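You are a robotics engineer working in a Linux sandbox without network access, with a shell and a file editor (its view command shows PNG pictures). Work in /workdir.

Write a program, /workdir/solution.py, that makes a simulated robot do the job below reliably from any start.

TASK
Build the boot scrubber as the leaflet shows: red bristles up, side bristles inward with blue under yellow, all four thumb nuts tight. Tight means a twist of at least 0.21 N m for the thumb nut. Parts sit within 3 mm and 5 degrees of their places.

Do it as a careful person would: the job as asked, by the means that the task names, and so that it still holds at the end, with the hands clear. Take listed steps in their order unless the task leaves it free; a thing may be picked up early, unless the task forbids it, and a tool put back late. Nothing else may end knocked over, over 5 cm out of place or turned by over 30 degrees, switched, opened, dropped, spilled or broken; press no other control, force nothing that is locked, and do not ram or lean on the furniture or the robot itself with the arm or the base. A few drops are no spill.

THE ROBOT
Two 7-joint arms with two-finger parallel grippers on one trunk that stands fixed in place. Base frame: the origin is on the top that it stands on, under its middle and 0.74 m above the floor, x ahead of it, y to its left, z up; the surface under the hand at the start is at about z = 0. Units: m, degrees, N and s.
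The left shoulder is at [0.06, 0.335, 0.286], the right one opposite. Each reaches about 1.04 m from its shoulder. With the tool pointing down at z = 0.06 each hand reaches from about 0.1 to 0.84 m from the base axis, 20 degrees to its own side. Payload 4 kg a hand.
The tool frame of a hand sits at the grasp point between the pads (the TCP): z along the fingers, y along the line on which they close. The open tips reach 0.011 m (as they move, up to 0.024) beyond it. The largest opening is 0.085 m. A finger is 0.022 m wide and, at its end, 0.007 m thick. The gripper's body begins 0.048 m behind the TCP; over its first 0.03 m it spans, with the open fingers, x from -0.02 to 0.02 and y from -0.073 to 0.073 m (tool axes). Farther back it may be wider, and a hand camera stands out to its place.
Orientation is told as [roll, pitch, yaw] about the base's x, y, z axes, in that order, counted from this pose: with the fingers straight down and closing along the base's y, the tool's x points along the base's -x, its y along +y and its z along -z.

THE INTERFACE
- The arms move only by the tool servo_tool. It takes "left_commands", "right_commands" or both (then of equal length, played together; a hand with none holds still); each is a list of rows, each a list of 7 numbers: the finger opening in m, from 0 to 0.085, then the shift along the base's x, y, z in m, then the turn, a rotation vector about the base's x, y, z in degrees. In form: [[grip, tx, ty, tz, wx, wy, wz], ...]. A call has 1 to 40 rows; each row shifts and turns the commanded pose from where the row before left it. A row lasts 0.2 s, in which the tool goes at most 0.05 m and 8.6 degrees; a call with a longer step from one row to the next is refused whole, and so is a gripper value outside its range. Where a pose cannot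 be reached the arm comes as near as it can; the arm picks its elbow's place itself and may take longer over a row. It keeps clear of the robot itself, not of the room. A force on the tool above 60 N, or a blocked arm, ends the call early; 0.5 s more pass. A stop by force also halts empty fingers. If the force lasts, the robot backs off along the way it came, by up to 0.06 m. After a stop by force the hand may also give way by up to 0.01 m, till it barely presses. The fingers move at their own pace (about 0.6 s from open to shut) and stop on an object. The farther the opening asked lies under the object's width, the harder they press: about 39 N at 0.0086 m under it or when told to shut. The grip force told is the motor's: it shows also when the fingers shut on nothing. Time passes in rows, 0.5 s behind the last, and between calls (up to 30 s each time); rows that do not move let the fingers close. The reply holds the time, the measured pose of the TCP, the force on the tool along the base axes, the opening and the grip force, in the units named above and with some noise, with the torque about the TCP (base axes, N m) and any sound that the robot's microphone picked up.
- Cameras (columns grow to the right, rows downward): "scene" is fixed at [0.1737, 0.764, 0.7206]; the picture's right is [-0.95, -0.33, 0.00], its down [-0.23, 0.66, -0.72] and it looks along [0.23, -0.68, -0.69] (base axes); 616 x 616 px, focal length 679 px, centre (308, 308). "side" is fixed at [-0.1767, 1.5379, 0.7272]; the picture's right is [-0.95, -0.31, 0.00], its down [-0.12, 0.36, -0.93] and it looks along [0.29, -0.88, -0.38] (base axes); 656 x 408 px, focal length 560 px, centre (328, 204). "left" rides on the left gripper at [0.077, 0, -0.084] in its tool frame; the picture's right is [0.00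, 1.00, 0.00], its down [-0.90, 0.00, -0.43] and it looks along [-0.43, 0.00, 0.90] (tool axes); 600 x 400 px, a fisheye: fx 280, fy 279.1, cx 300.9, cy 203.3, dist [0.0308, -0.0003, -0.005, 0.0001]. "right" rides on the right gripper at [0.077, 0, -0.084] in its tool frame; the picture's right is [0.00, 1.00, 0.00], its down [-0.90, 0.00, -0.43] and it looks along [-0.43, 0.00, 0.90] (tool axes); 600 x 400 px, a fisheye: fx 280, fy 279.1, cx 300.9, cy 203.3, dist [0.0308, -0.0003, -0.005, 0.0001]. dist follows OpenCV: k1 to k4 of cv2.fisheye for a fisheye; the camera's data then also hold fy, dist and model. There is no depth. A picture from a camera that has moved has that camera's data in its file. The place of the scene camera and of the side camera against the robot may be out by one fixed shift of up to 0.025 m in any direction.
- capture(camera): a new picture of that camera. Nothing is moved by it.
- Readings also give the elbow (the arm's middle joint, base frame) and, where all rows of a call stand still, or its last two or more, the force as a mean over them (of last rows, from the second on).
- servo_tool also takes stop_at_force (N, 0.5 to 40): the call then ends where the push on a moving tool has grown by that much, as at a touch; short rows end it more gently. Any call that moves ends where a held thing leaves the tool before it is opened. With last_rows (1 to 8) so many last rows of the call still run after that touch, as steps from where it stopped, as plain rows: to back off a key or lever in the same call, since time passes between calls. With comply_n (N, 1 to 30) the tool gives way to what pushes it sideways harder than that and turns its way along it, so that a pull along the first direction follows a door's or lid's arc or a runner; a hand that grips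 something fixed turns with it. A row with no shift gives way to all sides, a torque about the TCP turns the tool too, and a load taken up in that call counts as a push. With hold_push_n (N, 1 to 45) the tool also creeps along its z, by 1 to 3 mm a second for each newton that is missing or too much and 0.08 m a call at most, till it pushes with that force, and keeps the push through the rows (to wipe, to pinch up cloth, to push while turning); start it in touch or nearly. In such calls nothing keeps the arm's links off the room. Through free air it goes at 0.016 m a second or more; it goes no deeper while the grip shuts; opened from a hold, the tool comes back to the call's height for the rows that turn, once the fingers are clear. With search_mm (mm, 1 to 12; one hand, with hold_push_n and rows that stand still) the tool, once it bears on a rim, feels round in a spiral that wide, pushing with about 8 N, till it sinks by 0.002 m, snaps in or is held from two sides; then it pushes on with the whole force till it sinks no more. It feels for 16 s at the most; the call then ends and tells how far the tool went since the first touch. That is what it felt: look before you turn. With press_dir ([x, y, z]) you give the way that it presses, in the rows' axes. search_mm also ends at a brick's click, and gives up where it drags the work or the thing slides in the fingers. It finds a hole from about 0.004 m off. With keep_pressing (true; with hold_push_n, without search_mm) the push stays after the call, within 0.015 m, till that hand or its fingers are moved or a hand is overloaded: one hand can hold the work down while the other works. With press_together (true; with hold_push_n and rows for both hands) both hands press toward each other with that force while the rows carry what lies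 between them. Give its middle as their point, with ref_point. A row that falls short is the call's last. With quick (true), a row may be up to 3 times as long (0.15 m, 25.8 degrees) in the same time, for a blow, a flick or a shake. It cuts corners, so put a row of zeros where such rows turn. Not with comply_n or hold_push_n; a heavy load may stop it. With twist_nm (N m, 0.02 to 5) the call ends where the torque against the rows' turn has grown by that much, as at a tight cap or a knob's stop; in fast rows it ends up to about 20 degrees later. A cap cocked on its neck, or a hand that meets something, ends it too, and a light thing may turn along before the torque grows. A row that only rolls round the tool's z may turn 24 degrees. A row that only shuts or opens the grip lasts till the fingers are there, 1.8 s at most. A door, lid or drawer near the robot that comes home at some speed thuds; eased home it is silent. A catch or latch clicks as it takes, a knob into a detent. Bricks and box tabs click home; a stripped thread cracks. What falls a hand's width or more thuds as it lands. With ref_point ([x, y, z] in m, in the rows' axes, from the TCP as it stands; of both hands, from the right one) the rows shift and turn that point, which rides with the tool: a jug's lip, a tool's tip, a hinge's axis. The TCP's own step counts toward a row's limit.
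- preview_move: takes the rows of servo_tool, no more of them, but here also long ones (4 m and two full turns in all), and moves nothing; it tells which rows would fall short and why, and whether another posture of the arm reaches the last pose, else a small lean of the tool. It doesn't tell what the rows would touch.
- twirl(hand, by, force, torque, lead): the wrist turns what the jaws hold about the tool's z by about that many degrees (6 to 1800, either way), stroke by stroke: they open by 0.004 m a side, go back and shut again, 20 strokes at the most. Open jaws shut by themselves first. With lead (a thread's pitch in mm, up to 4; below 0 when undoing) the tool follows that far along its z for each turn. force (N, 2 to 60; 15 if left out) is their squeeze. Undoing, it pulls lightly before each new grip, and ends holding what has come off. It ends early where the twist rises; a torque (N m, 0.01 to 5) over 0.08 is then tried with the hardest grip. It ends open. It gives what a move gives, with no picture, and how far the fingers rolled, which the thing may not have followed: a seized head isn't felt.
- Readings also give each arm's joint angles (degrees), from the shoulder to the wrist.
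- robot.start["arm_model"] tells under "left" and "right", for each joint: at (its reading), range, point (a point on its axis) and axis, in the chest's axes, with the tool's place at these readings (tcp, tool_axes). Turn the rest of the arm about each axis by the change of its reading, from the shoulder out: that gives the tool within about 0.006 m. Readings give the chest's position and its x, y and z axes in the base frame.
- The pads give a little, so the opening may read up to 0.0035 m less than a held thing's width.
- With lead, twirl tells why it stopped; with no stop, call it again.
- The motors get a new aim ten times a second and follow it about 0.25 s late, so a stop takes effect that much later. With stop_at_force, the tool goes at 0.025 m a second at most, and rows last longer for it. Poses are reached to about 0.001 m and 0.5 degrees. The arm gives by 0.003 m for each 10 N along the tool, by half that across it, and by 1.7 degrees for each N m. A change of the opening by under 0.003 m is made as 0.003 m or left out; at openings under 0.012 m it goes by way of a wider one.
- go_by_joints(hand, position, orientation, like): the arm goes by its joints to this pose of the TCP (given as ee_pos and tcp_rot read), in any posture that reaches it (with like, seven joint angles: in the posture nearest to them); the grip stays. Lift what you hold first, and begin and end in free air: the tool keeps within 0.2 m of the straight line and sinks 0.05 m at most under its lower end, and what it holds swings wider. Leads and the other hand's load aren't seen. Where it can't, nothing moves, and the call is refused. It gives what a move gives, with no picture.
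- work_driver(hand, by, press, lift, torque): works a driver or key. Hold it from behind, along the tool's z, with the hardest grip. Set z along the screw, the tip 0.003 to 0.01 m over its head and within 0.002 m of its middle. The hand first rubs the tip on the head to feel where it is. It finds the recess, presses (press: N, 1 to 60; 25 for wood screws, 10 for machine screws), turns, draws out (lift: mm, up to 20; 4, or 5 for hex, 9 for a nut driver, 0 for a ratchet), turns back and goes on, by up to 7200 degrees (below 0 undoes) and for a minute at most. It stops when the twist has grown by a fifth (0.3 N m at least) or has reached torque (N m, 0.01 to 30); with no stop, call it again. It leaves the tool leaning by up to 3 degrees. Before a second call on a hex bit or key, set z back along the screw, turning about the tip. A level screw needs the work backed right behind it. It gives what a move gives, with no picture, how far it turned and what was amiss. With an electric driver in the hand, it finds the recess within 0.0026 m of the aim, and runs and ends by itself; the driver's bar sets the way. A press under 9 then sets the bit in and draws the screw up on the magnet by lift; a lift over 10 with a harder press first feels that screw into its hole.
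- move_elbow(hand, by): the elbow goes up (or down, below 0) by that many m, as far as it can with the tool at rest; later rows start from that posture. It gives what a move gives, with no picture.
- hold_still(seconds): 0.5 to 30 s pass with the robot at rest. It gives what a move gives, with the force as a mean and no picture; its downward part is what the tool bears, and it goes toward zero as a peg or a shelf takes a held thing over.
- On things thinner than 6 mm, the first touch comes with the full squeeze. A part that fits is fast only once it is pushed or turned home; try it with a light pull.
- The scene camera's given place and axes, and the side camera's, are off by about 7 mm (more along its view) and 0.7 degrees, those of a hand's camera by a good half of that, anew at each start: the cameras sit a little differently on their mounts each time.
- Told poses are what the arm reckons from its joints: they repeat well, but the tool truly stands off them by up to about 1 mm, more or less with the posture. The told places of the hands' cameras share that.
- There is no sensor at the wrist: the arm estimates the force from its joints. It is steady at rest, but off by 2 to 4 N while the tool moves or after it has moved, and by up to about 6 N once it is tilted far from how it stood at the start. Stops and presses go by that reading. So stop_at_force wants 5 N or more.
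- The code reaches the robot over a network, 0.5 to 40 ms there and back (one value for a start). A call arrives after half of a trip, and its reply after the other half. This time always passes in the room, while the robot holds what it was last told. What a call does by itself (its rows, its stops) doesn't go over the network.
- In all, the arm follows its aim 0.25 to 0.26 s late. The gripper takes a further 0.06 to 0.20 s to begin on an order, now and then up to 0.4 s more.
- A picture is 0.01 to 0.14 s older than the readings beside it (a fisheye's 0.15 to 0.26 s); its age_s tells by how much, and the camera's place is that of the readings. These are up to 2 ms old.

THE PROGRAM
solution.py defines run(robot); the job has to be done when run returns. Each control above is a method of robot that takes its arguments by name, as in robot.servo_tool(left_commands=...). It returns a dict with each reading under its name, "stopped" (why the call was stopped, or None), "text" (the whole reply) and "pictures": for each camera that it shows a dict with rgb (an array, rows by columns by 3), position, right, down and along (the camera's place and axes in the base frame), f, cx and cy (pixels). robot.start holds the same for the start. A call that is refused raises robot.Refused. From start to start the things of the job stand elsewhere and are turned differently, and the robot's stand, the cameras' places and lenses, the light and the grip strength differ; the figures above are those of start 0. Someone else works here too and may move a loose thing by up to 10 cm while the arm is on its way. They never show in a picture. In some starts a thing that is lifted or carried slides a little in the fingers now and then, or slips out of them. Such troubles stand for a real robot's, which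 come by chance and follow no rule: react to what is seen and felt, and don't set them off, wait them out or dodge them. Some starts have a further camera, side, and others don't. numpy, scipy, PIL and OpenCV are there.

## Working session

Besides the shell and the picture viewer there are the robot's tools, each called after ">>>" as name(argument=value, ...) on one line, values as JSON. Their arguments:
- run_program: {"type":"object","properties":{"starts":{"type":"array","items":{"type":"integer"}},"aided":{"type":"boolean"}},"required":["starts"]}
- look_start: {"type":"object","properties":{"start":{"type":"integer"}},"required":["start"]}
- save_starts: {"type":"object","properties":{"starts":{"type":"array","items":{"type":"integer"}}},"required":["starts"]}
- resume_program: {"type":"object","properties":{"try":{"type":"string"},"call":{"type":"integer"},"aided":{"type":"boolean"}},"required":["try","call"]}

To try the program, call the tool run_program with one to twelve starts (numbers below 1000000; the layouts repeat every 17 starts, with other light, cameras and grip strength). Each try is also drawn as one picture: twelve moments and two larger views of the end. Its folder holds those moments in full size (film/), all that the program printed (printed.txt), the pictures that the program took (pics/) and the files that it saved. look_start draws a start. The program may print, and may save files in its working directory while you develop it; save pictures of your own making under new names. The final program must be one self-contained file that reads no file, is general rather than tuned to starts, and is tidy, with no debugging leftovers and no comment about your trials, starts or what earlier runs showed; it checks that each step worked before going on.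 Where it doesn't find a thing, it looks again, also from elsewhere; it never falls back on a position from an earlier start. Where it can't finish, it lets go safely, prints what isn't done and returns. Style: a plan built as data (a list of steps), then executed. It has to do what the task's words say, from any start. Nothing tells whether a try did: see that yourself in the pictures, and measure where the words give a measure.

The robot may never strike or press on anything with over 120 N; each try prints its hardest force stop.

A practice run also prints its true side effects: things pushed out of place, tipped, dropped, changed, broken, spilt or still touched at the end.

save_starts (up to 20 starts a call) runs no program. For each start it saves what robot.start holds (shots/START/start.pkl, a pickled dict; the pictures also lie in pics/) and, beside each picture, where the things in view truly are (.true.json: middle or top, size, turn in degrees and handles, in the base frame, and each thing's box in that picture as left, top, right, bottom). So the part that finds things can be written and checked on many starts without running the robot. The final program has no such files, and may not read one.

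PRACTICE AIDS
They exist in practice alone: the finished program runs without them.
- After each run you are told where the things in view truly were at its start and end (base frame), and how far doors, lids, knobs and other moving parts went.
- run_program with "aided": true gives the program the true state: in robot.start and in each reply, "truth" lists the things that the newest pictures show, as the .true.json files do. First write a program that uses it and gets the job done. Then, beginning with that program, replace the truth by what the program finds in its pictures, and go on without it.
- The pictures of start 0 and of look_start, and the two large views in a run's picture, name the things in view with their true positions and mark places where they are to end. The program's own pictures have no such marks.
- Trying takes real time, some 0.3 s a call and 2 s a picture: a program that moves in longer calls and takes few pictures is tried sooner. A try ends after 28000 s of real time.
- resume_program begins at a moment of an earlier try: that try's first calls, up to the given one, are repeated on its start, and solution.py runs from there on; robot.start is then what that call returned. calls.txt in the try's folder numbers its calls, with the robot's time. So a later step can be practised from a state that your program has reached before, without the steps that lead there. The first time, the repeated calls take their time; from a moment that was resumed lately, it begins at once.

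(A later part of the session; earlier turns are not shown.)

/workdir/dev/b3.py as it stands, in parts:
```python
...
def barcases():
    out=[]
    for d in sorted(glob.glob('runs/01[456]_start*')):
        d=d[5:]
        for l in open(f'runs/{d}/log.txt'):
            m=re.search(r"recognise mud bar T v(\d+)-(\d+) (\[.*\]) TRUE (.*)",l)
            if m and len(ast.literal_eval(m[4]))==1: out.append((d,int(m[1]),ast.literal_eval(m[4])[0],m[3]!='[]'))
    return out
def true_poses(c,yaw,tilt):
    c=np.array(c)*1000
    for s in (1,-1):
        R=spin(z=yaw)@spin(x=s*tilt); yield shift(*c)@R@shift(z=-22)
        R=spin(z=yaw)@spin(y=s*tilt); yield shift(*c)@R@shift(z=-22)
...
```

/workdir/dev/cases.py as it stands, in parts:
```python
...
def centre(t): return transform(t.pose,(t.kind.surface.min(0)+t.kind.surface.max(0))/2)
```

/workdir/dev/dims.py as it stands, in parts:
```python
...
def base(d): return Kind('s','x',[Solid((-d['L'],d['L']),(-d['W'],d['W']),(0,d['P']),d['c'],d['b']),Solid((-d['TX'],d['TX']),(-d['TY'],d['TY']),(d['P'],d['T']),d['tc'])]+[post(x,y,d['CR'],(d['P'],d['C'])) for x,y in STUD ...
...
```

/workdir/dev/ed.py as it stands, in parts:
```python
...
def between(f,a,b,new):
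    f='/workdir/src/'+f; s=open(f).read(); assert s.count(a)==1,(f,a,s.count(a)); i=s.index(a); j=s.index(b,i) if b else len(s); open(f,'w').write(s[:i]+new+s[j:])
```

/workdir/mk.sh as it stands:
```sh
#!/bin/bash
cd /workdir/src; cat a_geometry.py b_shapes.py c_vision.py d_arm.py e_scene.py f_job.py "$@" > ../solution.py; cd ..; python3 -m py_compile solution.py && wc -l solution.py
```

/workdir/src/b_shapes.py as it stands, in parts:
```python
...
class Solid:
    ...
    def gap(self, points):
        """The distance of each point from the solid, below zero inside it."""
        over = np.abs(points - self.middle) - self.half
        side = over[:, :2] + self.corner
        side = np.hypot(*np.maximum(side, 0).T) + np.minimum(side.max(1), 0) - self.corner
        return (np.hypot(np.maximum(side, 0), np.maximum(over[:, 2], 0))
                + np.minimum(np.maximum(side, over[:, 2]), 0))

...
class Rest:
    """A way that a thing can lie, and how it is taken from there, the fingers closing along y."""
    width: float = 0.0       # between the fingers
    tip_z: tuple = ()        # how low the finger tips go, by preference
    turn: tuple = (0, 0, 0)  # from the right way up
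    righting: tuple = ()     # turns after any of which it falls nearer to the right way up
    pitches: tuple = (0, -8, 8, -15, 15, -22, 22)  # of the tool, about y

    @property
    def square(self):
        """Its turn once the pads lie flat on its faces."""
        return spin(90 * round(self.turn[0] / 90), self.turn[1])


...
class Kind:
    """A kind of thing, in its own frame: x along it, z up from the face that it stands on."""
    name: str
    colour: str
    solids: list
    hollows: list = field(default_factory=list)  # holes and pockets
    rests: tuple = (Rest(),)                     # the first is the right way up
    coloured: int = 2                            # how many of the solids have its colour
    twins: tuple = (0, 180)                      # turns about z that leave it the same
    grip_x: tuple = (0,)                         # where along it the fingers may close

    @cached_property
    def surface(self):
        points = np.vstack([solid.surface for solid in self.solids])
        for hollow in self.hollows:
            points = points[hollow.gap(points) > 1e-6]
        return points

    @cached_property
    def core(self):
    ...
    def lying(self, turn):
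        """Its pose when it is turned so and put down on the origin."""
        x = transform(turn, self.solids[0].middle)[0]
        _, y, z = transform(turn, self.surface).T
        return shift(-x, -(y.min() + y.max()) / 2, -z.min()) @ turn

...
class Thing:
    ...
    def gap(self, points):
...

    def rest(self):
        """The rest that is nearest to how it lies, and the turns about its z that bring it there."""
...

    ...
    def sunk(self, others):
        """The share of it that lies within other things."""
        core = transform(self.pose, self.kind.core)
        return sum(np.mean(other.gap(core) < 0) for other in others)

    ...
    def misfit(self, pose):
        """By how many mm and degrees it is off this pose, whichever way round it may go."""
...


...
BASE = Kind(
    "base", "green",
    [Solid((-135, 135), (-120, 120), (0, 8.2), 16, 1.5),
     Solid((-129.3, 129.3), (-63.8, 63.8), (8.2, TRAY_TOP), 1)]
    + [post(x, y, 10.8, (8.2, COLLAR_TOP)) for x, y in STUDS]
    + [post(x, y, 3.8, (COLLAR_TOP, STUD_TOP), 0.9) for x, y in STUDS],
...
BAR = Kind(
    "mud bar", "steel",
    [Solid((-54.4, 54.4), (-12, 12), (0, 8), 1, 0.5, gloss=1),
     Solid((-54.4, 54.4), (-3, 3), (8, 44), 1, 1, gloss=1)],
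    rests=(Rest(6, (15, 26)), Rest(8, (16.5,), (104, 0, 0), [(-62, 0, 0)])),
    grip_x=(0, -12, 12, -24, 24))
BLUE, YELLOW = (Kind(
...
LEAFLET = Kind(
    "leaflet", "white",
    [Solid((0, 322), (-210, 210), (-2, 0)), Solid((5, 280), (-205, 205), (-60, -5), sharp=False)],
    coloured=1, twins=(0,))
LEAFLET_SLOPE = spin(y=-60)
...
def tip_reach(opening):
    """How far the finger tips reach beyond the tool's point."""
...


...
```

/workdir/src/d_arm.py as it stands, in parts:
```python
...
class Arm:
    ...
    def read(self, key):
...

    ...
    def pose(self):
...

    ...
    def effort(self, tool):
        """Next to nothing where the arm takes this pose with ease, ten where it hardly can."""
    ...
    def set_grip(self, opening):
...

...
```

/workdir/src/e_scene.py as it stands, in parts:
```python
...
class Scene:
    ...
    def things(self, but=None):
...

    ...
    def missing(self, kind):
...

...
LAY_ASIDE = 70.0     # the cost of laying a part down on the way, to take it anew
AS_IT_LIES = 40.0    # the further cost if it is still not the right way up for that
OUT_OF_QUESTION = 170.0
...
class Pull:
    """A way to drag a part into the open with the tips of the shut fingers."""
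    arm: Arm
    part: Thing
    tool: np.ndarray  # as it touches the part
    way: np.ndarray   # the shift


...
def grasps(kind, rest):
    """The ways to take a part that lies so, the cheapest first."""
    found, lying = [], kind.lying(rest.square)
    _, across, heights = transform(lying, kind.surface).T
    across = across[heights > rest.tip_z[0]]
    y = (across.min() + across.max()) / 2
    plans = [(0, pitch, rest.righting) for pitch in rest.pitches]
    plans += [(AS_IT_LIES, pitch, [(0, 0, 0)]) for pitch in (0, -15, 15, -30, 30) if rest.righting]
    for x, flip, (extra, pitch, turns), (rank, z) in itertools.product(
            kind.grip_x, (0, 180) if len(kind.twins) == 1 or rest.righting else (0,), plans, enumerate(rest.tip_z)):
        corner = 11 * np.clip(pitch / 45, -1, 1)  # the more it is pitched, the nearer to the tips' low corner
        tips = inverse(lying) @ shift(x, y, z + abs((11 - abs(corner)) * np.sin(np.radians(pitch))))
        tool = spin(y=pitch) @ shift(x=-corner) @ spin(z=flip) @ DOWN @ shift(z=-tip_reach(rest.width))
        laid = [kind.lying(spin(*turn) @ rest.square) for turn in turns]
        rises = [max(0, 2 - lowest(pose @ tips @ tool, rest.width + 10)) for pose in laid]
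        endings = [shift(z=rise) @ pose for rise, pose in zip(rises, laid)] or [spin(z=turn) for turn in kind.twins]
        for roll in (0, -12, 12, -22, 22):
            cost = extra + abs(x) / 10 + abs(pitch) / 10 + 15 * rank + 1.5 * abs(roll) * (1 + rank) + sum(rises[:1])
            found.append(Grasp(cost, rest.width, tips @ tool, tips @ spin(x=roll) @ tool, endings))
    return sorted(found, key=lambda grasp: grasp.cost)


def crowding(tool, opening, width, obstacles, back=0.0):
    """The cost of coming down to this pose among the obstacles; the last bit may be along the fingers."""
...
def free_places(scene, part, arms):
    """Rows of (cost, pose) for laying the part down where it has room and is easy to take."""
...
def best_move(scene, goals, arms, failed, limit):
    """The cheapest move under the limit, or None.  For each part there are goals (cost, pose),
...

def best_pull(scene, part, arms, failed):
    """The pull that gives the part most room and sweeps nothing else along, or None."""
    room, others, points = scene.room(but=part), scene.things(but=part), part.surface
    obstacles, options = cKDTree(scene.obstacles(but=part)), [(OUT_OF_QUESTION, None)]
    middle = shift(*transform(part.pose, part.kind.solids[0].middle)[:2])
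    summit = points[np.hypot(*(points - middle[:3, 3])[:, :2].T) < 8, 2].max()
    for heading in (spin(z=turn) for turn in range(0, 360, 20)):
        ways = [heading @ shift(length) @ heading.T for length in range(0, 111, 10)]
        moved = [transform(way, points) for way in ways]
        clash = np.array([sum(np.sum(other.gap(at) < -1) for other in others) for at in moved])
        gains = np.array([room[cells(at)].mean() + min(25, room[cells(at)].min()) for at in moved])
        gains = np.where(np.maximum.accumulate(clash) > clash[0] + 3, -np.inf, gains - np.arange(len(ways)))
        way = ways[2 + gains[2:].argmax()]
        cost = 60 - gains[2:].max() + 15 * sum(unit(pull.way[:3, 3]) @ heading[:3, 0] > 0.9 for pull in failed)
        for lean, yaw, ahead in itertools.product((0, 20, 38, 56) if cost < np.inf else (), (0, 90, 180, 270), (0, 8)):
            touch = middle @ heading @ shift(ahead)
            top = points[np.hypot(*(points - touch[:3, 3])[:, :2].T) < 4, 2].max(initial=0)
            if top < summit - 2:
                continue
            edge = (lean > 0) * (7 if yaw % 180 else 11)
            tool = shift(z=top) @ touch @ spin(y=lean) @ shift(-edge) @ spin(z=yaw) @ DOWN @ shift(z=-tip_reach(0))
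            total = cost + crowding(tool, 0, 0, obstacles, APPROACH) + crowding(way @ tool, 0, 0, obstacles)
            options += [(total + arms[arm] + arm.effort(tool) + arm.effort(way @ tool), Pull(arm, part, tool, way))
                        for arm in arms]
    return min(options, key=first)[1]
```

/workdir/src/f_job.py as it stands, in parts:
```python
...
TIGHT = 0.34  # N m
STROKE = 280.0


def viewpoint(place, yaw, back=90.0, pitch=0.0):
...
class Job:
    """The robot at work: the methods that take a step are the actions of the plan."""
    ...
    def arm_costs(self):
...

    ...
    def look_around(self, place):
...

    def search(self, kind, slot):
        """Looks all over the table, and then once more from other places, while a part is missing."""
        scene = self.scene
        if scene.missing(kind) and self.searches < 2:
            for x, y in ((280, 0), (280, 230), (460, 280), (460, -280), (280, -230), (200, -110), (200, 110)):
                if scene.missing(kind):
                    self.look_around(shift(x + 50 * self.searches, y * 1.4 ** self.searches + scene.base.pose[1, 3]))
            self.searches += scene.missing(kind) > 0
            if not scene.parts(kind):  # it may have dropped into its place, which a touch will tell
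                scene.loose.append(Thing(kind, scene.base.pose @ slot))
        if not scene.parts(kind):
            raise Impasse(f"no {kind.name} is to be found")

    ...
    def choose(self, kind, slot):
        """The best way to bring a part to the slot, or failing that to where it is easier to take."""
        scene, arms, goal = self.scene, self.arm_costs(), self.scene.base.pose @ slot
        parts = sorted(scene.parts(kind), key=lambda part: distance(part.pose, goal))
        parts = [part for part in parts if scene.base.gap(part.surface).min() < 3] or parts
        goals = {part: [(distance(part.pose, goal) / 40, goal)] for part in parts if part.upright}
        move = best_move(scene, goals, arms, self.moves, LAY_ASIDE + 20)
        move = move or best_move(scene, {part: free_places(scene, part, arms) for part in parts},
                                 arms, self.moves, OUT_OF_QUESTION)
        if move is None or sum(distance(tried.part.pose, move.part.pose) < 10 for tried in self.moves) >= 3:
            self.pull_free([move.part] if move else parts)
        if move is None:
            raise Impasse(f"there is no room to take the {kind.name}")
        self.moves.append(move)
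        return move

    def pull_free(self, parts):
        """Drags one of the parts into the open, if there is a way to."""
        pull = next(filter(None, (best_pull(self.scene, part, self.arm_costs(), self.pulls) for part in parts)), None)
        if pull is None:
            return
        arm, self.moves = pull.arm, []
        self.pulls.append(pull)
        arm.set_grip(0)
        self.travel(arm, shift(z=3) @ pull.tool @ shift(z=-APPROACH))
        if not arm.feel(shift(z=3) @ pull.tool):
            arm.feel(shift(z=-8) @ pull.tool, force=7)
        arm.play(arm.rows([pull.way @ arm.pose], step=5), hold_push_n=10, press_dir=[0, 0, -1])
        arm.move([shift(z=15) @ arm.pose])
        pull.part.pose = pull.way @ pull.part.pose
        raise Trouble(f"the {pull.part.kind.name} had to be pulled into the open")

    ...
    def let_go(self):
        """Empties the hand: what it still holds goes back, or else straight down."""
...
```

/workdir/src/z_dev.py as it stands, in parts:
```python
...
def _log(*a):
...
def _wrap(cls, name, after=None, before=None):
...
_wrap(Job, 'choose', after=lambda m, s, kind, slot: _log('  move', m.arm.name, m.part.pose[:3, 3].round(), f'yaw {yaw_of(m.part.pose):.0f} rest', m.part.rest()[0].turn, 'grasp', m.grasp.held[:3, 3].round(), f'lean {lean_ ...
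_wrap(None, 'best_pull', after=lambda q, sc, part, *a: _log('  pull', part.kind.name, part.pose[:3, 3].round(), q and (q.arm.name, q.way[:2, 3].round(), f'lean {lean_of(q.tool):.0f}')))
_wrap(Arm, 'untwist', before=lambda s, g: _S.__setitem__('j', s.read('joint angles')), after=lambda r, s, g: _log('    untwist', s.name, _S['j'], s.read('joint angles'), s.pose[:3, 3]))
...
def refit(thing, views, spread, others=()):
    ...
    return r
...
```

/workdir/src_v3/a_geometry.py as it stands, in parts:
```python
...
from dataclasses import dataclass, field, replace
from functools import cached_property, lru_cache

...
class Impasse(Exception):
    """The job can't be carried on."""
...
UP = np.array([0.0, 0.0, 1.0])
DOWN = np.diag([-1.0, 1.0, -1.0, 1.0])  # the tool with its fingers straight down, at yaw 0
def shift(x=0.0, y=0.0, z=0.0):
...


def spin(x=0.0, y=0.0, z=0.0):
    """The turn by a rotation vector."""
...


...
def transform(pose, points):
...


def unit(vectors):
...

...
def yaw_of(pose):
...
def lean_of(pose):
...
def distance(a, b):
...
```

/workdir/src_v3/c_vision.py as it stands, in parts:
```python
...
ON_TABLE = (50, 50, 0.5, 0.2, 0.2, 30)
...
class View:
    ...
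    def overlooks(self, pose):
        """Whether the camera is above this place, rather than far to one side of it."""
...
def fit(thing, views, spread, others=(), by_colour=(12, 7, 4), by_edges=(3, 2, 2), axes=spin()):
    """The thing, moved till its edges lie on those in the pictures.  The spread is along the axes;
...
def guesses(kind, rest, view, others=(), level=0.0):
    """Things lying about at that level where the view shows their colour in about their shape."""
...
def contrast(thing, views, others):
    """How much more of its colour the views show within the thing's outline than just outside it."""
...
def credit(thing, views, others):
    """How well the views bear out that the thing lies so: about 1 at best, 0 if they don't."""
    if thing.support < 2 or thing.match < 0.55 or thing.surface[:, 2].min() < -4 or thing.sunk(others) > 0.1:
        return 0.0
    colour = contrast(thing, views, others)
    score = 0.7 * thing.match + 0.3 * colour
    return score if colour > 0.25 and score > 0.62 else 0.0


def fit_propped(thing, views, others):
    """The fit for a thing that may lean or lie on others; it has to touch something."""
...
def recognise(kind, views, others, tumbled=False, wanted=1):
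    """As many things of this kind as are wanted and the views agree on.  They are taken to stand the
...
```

```bash
cd /workdir; cat > /tmp/e4.py <<'EOF'
from dev.ed import *
sub('b_shapes.py', "Rest(8, (16.5,), (104, 0, 0), [(-62, 0, 0)])),\n    grip_x=(0, -12, 12, -24, 24))", "Rest(8, (16.5,), (104, 0, 0))),\n    grip_x=(0, -12, 12, -24, 24), tint=0.7)")
sub('b_shapes.py', "    grip_x: tuple = (0,)                         # where along it the fingers may close\n", "    grip_x: tuple = (0,)                         # where along it the fingers may close\n    tint: float = 1.0                            # how much of it shows its own colour\n")
sub('b_shapes.py', "    righting: tuple = ()     # turns after any of which it falls nearer to the right way up\n", "    righting: tuple = ()     # turns in the hand after any of which it falls nearer to the right way up\n")
sub('b_shapes.py', "np.mean(other.gap(core) < 0)", "np.mean(other.gap(core) < -1)")
sub('c_vision.py', "    colour = contrast(thing, views, others)\n", "    colour = min(1.0, contrast(thing, views, others) / thing.kind.tint)\n")
sub('e_scene.py', '''    plans = [(0, pitch, rest.righting) for pitch in rest.pitches]
    plans += [(AS_IT_LIES, pitch, [(0, 0, 0)]) for pitch in (0, -15, 15, -30, 30) if rest.righting]
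''', '''    plans = [(0, pitch, rest.righting) for pitch in rest.pitches if rest.righting or not tumbled]
    plans += [(AS_IT_LIES, pitch, [(0, 0, 0)]) for pitch in (0, -15, 15, -30, 30) if tumbled]
''')
sub('e_scene.py', "    found, lying = [], kind.lying(rest.square)\n", "    found, lying, tumbled = [], kind.lying(rest.square), rest is not kind.rests[0]\n")
sub('e_scene.py', "if len(kind.twins) == 1 or rest.righting else", "if len(kind.twins) == 1 or tumbled else")
sub('e_scene.py', '"""A way to drag a part into the open with the tips of the shut fingers."""', '"""A way to drag a part with the tips of the shut fingers."""')
sub('e_scene.py', "def best_pull(scene", '''def best_roll(scene, part, arms):
    """The pull at the raised edge of a fallen part's foot that rolls it upright, or None."""
    foot, obstacles = part.kind.solids[0], cKDTree(scene.obstacles(but=part))
    edge = max((transform(part.pose, foot.middle + (0, side * foot.half[1], 0)) for side in (-1, 1)), key=UP.dot)
    x, y = unit(-part.pose[:2, 2])
    way, options = shift(55 * x, 55 * y), [(LAY_ASIDE, None)]
    for yaw in (90, 270) if Thing(part.kind, shift(30 * x, 30 * y) @ part.pose).sunk(scene.things(but=part)) < 0.02 else ():
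        tool = shift(*edge) @ spin(z=np.degrees(np.arctan2(y, x)) + yaw) @ DOWN @ shift(z=-tip_reach(0))
        cost = crowding(tool, 0, 0, obstacles) + crowding(shift(z=-15) @ way @ tool, 0, 0, obstacles)
        options += [(cost + arms[arm] + arm.effort(tool), Pull(arm, part, tool, way)) for arm in arms]
    return min(options, key=first)[1]


def best_pull(scene''')
between('f_job.py', "        move = best_move(scene, goals, arms, self.moves, LAY_ASIDE + 20)", "        arm, self.moves = pull.arm, []", '''        move = best_move(scene, goals, arms, self.moves, LAY_ASIDE + 20)
        if not move and (self.moves or not self.pulls):
            self.pull(best_roll(scene, part, arms) for part in parts if not (part.upright or part.rest()[0].righting))
        move = move or best_move(scene, {part: free_places(scene, part, arms) for part in parts},
                                 arms, self.moves, OUT_OF_QUESTION)
        if not move or sum(distance(tried.part.pose, move.part.pose) < 10 for tried in self.moves) >= 3:
            self.pull(best_pull(scene, part, arms, self.pulls) for part in ([move.part] if move else parts))
        if not move:
            raise Impasse(f"there is no room to take the {kind.name}")
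        self.moves.append(move)
        return move

    def pull(self, pulls):
        """Makes the first of these pulls that is possible, and ends the attempt with it."""
        pull = next(filter(None, pulls), None)
        if pull is None:
            return
''')
sub('f_job.py', 'had to be pulled into the open")', 'had to be pulled to where it can be taken")')
sub('f_job.py', '''            for x, y in ((280, 0), (280, 230), (460, 280), (460, -280), (280, -230), (200, -110), (200, 110)):
                if scene.missing(kind):
                    self.look_around(shift(x + 50 * self.searches, y * 1.4 ** self.searches + scene.base.pose[1, 3]))
''', '''            places = [shift(x + 50 * self.searches, y * 1.4 ** self.searches + scene.base.pose[1, 3])
                      for x, y in SEARCH_PLACES]
            for place in sorted(places, key=partial(distance, self.active.pose)):
                if scene.missing(kind):
                    self.look_around(place)
''')
sub('f_job.py', "STROKE = 280.0\n", "STROKE = 280.0\nSEARCH_PLACES = [(280, 0), (280, 230), (460, 250), (460, -250), (280, -230), (200, -110), (200, 110)]\n")
sub('a_geometry.py', "cached_property, lru_cache", "cached_property, lru_cache, partial")
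sub('z_dev.py', "_wrap(None, 'best_pull'", "_wrap(None, 'best_roll', after=lambda q, sc, part, *a: _log('  roll', part.kind.name, part.pose[:3, 3].round(), q and (q.arm.name, q.way[:2, 3].round())))\n_wrap(None, 'best_pull'")
EOF
python3 - < /tmp/e4.py; cat > dev/b4.py <<'EOF'
from dev.b3 import *
out=[]
for d,n,(c,yaw,tilt),ok in barcases()[int(sys.argv[1])::2]:
    views=[lv(d,n+i) for i in range(3)]; others=[o for o in views[0].scene.things() if o.kind is not BAR]
    near=[v for v in views if v.overlooks(shift(*np.array(c)*1000))]
    if d in ('015_start66','016_start71','016_start84') and n>75: continue
    r=recognise(BAR,views,others,True,1)
    e=np.linalg.norm(centre(r[0])-np.array(c)*1000) if r else None
    t=abs(np.degrees(np.arccos(r[0].pose[2,2]))-tilt) if r else None
    print(d[-11:],n,tilt,'near',len(near),'was',int(ok),'NONE' if not r else ('GOOD' if e<4 and t<8 else 'BAD')+f' {e:.1f} {t:.0f} m{r[0].match:.2f}',flush=True)
EOF
(python3 -W ignore -m dev.b4 0 > /tmp/b4_0.txt 2>&1 &) ; (python3 -W ignore -m dev.b4 1 > /tmp/b4_1.txt 2>&1 &) ; cat > src/x_bar.py <<'EOF'

import sys, pickle
np.set_printoptions(precision=1, suppress=True, linewidth=200)
def run(robot):
    job = Job(robot); arm = job.active = job.arms[0]; arm.grip = 0; sc = job.scene
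    sc.base = Thing(BASE, shift(332, 44)); sc.leaflet = Thing(LEAFLET, shift(546, 60) @ LEAFLET_SLOPE)
    def say(tag):
        o = robot.capture(camera='right')
        T = [(t['centre'], t['yaw'], t['tilt']) for t in o.get('truth', []) if 'bar' in t['name']]
        print(tag, arm.pose[:3, 3], f'lean {lean_of(arm.pose):.0f} w {arm.width:.1f}', arm.read('ft_force'), T); return T[0] if T else None
    arm.set_grip(18); arm.move([arm.pose @ shift(z=-45)]); arm.move([shift(z=40) @ arm.pose]); T = say('start')
    for err in (-7, 7, 4, -4, 0):
        part = Thing(BAR, shift(*np.array(T[0]) * 1000) @ shift(y=err) @ spin(z=T[1]) @ spin(104) @ shift(z=-22)); sc.loose = [part]
        print(part.pose[:3, 2])
        try: job.pull([best_roll(sc, part, job.arm_costs())])
        except Trouble as e: print(e)
        job.let_go(); T = say(f'after {err}')
        if T[2] < 20: break
EOF
./mk.sh x_bar.py
```

```text
1566 solution.py
```

>>> resume_program(try="016_start84", call=339, aided=true)

```text
start 84: the program ran to its end; ended at 598 s after 14 calls; force stops 0; side effects: none; picture: runs/019_start84/film.png
truly, at the start (base frame, m): boot scrubber base middle [0.332, 0.044, 0.071], turned -91.0 degrees; red bottom brush middle [0.434, 0.238, 0.02], turned -95.0 degrees; red bottom brush middle [0.425, -0.184, 0.02], turned -90.0 degrees; red bottom brush middle [0.501, 0.277, 0.02], turned -84.0 degrees; mud bar middle [0.506, -0.125, 0.022], turned -92.0 degrees; blue side brush middle [0.266, 0.23, 0.016], turned -93.0 degrees; yellow side brush middle [0.295, 0.343, 0.016], turned -91.0 degrees; clamp rail middle [0.338, 0.418, 0.006], turned -85.0 degrees; blue side brush middle [0.265, -0.139, 0.016], turned 87.0 degrees; yellow side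 brush middle [0.274, -0.22, 0.016], turned 88.0 degrees; clamp rail middle [0.28, -0.312, 0.006], turned -74.0 degrees; thumb nut middle [0.423, 0.326, 0.008], turned -94.0 degrees; thumb nut middle [0.572, 0.315, 0.008], turned -66.0 degrees; thumb nut middle [0.428, -0.296, 0.008], turned -97.0 degrees; thumb nut middle [0.584, -0.211, 0.008], turned -116.0 degrees; leaflet middle [0.628, 0.06, 0.14], turned -90.0 degrees
truly, at the end (base frame, m): boot scrubber base middle [0.332, 0.044, 0.071], turned -91.0 degrees; red bottom brush middle [0.425, 0.043, 0.031], turned 90.0 degrees; red bottom brush middle [0.285, 0.044, 0.031], turned -91.0 degrees; red bottom brush middle [0.356, 0.044, 0.031], turned -91.0 degrees; mud bar middle [0.473, -0.213, 0.022], turned 178.0 degrees; blue side brush middle [0.266, 0.23, 0.016], turned -93.0 degrees; yellow side brush middle [0.295, 0.343, 0.016], turned -91.0 degrees; clamp rail middle [0.338, 0.418, 0.006], turned -85.0 degrees; blue side brush middle [0.264, -0.141, 0.016], turned 85.0 degrees; yellow side brush middle [0.274, -0.22, 0.016], turned 88.0 degrees; clamp rail middle [0.28, -0.312, 0.006], turned -74.0 degrees; thumb nut middle [0.423, 0.326, 0.008], turned -94.0 degrees; thumb nut middle [0.572, 0.315, 0.008], turned -66.0 degrees; thumb nut middle [0.428, -0.296, 0.008], turned -97.0 degrees; thumb nut middle [0.584, -0.211, 0.008], turned -116.0 degrees; leaflet middle [0.628, 0.06, 0.14], turned -90.0 degrees
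start [ 471.9 -289.8   86.5] lean 62 w 18.0 [0.8 4.9 0.8] [([0.473, -0.213, 0.022], 178.0, 0)]
[ 0.   1.  -0.2]
the mud bar had to be pulled to where it can be taken
after -7 [ 470.1 -289.6   92.5] lean 0 w 9.9 [0.7 1.5 1.2] [([0.473, -0.213, 0.022], 178.0, 0)]
```

```bash
cd /workdir; sed -i 's/    arm.set_grip(18); arm.move(\[arm.pose @ shift(z=-45)\])/    arm.move([shift(z=10) @ arm.pose]); arm.set_grip(18); arm.move([arm.pose @ shift(z=-45)])/; s/for err in (-7, 7, 4, -4, 0)/for err in (-9, 9, -6, 6, 3, -3, 0)/' src/x_bar.py; ./mk.sh x_bar.py
```

```text
1566 solution.py
```

>>> resume_program(try="016_start84", call=339, aided=true)

```text
start 84: the program ran to its end; ended at 635 s after 45 calls; force stops 0; side effects: none; picture: runs/020_start84/film.png
truly, at the start (base frame, m): boot scrubber base middle [0.332, 0.044, 0.071], turned -91.0 degrees; red bottom brush middle [0.434, 0.238, 0.02], turned -95.0 degrees; red bottom brush middle [0.425, -0.184, 0.02], turned -90.0 degrees; red bottom brush middle [0.501, 0.277, 0.02], turned -84.0 degrees; mud bar middle [0.506, -0.125, 0.022], turned -92.0 degrees; blue side brush middle [0.266, 0.23, 0.016], turned -93.0 degrees; yellow side brush middle [0.295, 0.343, 0.016], turned -91.0 degrees; clamp rail middle [0.338, 0.418, 0.006], turned -85.0 degrees; blue side brush middle [0.265, -0.139, 0.016], turned 87.0 degrees; yellow side brush middle [0.274, -0.22, 0.016], turned 88.0 degrees; clamp rail middle [0.28, -0.312, 0.006], turned -74.0 degrees; thumb nut middle [0.423, 0.326, 0.008], turned -94.0 degrees; thumb nut middle [0.572, 0.315, 0.008], turned -66.0 degrees; thumb nut middle [0.428, -0.296, 0.008], turned -97.0 degrees; thumb nut middle [0.584, -0.211, 0.008], turned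 -116.0 degrees; leaflet middle [0.628, 0.06, 0.14], turned -90.0 degrees
truly, at the end (base frame, m): boot scrubber base middle [0.332, 0.044, 0.071], turned -91.0 degrees; red bottom brush middle [0.425, 0.043, 0.031], turned 90.0 degrees; red bottom brush middle [0.285, 0.044, 0.031], turned -91.0 degrees; red bottom brush middle [0.356, 0.044, 0.031], turned -91.0 degrees; mud bar middle [0.471, -0.267, 0.022], turned 176.0 degrees; blue side brush middle [0.266, 0.23, 0.016], turned -93.0 degrees; yellow side brush middle [0.295, 0.343, 0.016], turned -91.0 degrees; clamp rail middle [0.338, 0.418, 0.006], turned -85.0 degrees; blue side brush middle [0.264, -0.141, 0.016], turned 85.0 degrees; yellow side brush middle [0.274, -0.22, 0.016], turned 88.0 degrees; clamp rail middle [0.28, -0.312, 0.006], turned -74.0 degrees; thumb nut middle [0.423, 0.326, 0.008], turned -94.0 degrees; thumb nut middle [0.572, 0.315, 0.008], turned -66.0 degrees; thumb nut middle [0.428, -0.296, 0.008], turned -97.0 degrees; thumb nut middle [0.584, -0.211, 0.008], turned -116.0 degrees; leaflet middle [0.628, 0.06, 0.14], turned -90.0 degrees
start [ 472.4 -289.9   96.9] lean 62 w 18.4 [0.3 4.3 0.7] [([0.472, -0.195, 0.008], 178.0, 104)]
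[ 0.   1.  -0.2]
the mud bar had to be pulled to where it can be taken
after -9 [ 469.6 -273.8   85.1] lean 0 w 9.9 [ 1.  -0.5  1.8] [([0.472, -0.186, 0.008], 178.0, 104)]
[ 0.   1.  -0.2]
the mud bar had to be pulled to where it can be taken
after 9 [ 468.4 -246.2   99.1] lean 0 w 9.9 [ 0.5  0.6 -0.5] [([0.472, -0.242, 0.008], 178.0, 104)]
[ 0.   1.  -0.2]
the mud bar had to be pulled to where it can be taken
after -6 [ 469.5 -317.4   91.3] lean 0 w 9.9 [0.4 1.9 1.4] [([0.472, -0.234, 0.008], 178.0, 104)]
[ 0.   1.  -0.2]
the mud bar had to be pulled to where it can be taken
after 6 [ 468.9 -297.7   93.8] lean 0 w 9.9 [0.8 0.3 1.5] [([0.471, -0.267, 0.022], 176.0, 0)]
```

```bash
cd /workdir; python3 - <<'EOF'
from dev.ed import *
sub('e_scene.py', "foot.middle + (0, side * foot.half[1], 0))", "foot.middle + (0, side * foot.half[1], 1))")
sub('f_job.py', "step=5), hold_push_n=10,", "step=5), hold_push_n=14,")
EOF
sleep 570; cat /tmp/b4_?.txt | wc -l
```

```text
61
```

```bash
cd /workdir; for i in $(seq 57); do pgrep -f dev.b4 >/dev/null || break; sleep 10; done; cat /tmp/b4_?.txt | wc -l; cat /tmp/b4_?.txt | awk '{print ($5>=2?"near":"far"),$6,$7,$8}' | sort | uniq -c; grep BAD /tmp/b4_?.txt | cut -d: -f2
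```

```text
108
     22 far was 0 NONE
      3 near was 0 BAD
      8 near was 0 GOOD
     44 near was 0 NONE
      5 near was 1 BAD
     22 near was 1 GOOD
      4 near was 1 NONE
014_start42 81 92 near 3 was 1 BAD 5.3 12 m0.68
016_start69 67 0 near 3 was 1 BAD 19.3 114 m0.65
016_start69 86 0 near 3 was 0 BAD 8.7 15 m0.66
016_start71 42 71 near 3 was 1 BAD 7.5 12 m0.65
016_start71 64 104 near 3 was 1 BAD 6.7 0 m0.58
016_start75 42 104 near 3 was 1 BAD 4.9 14 m0.75
015_start52 69 0 near 3 was 0 BAD 462.2 104 m0.69
016_start71 69 104 near 3 was 0 BAD 6.2 0 m0.56
```

```bash
cd /workdir; cat > /tmp/t.py <<'EOF'
from dev.b3 import *
C={(d,n):t for d,n,t,ok in barcases()}
for d,n in [('016_start71',52),('016_start84',69),('016_start69',52),('016_start70',40),('015_start59',35)]:
    c,yaw,tilt=C[d,n]
    views=[lv(d,n+i) for i in range(3)]; others=[o for o in views[0].scene.things() if o.kind is not BAR]
    best=max((fit(Thing(BAR,P),views,(3,3,1,3,3,3),others,(),(3,2,2)) for P in true_poses(c,yaw,tilt)),key=by_match)
    print(d,n,'true',best.pose[:3,3],yaw,tilt,best.pose[:3,2],'m %.2f'%best.match)
    for lvl in (0,10):
      for r in BAR.rests:
        for v in views:
          for g in guesses(BAR,r,v,others,lvl):
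            if np.linalg.norm(centre(g)[:2]-np.array(c[:2])*1000)<25 and (r is BAR.rests[0])==(tilt<50) and (lvl==0)==(c[2]<.024):
                f=fit_propped(g,views,others) if lvl else refit(g,views,ON_TABLE,others)
                print('   ',lvl,v.n,'guess',np.round(g.misfit(best.pose)),'yaw %.0f'%yaw_of(g.pose),'->',np.round(f.misfit(best.pose)),'m %.2f sup %d con %.2f sunk %.2f'%(f.match,f.support,contrast(f,views,others),f.sunk(others)),'cr %.2f'%credit(f,views,others))
EOF
PYTHONPATH=.:$PYTHONPATH python3 -W ignore /tmp/t.py
```

```text
016_start71 52 true [ 435.38 -176.5    13.25] 179.0 104 [ 0.01  0.97 -0.26] m 0.83
    0 52 guess [ 41. 151.] yaw -170 -> [ 58. 151.] m 0.57 sup 1 con 0.28 sunk 0.06 cr 0.00
    0 52 guess [ 4. 10.] yaw 10 -> [0. 1.] m 0.86 sup 3 con 0.66 sunk 0.00 cr 0.88
    0 53 guess [ 33. 151.] yaw -180 -> [ 40. 151.] m 0.54 sup 2 con 0.62 sunk 0.00 cr 0.00
    0 53 guess [8. 1.] yaw -0 -> [0. 1.] m 0.84 sup 3 con 0.66 sunk 0.00 cr 0.87
    0 54 guess [ 3. 10.] yaw -10 -> [0. 1.] m 0.85 sup 3 con 0.66 sunk 0.00 cr 0.88
    0 54 guess [ 41. 151.] yaw 170 -> [ 41. 151.] m 0.44 sup 0 con 0.52 sunk 0.00 cr 0.00
016_start84 69 true [ 470.4  -211.12   12.88] -180.0 104 [-0.    0.96 -0.27] m 0.83
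    0 69 guess [ 2. 10.] yaw -10 -> [0. 2.] m 0.79 sup 3 con 0.64 sunk 0.00 cr 0.82
    0 69 guess [ 3. 10.] yaw 10 -> [0. 2.] m 0.78 sup 3 con 0.64 sunk 0.00 cr 0.82
    0 70 guess [ 2. 10.] yaw -10 -> [0. 2.] m 0.79 sup 3 con 0.64 sunk 0.00 cr 0.82
    0 70 guess [ 39. 150.] yaw 170 -> [ 40. 150.] m 0.53 sup 2 con 0.61 sunk 0.00 cr 0.00
    0 71 guess [ 5. 10.] yaw -10 -> [0. 2.] m 0.79 sup 3 con 0.64 sunk 0.00 cr 0.82
    0 71 guess [ 5. 10.] yaw 10 -> [0. 2.] m 0.78 sup 3 con 0.64 sunk 0.00 cr 0.82
    0 71 guess [ 2. 10.] yaw 10 -> [0. 2.] m 0.77 sup 3 con 0.64 sunk 0.00 cr 0.82
    0 71 guess [ 35. 150.] yaw 170 -> [ 27. 150.] m 0.51 sup 2 con 0.46 sunk 0.00 cr 0.00
016_start69 52 true [227.37   3.68  11.99] -88.0 0 [-0.01 -0.02  1.  ] m 0.71
    10 52 guess [12.  8.] yaw 100 -> [19. 23.] m 0.35 sup 1 con 0.50 sunk 0.01 cr 0.00
    10 53 guess [4. 3.] yaw 90 -> [13.  2.] m 0.59 sup 3 con 0.38 sunk 0.00 cr 0.00
    10 54 guess [2. 3.] yaw 90 -> [2. 1.] m 0.70 sup 3 con 0.35 sunk 0.00 cr 0.64
016_start70 40 true [343.02 -81.81   5.71] -83.0 7 [-0.   -0.12  0.99] m 0.88
015_start59 35 true [130.02  28.83  10.95] -85.0 0 [-0.03  0.01  1.  ] m 0.81
    10 35 guess [2. 7.] yaw 90 -> [2. 3.] m 0.67 sup 3 con 0.37 sunk 0.00 cr 0.63
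    10 35 guess [22.  4.] yaw 100 -> [18. 11.] m 0.12 sup 0 con 0.07 sunk 0.29 cr 0.00
    10 37 guess [2. 7.] yaw 90 -> [2. 3.] m 0.67 sup 3 con 0.37 sunk 0.00 cr 0.63
```

```bash
cd /workdir && ls && wc -l src/*.py && cat mk.sh && ls runs | tail -30
```

```text
__pycache__
dev
mk.sh
pics
runs
shots
solution.py
src
src_v0
src_v1
src_v2
src_v3
start0
   84 src/a_geometry.py
  286 src/b_shapes.py
  328 src/c_vision.py
  175 src/d_arm.py
  260 src/e_scene.py
  415 src/f_job.py
  130 src/g_gather.py
   18 src/x_bar.py
   22 src/x_elbow.py
   35 src/y_drop.py
    9 src/y_early.py
   10 src/y_offset.py
   87 src/z_dev.py
 1859 total
#!/bin/bash
cd /workdir/src; cat a_geometry.py b_shapes.py c_vision.py d_arm.py e_scene.py f_job.py "$@" > ../solution.py; cd ..; python3 -m py_compile solution.py && wc -l solution.py
014_start49
014_start50
015_start51
015_start52
015_start53
015_start54
015_start55
015_start56
015_start58
015_start59
015_start64
015_start65
015_start66
015_start67
016_start68
016_start69
016_start70
016_start71
016_start72
016_start73
016_start74
016_start75
016_start81
016_start82
016_start83
016_start84
017_start84
018_start84
019_start84
020_start84
```

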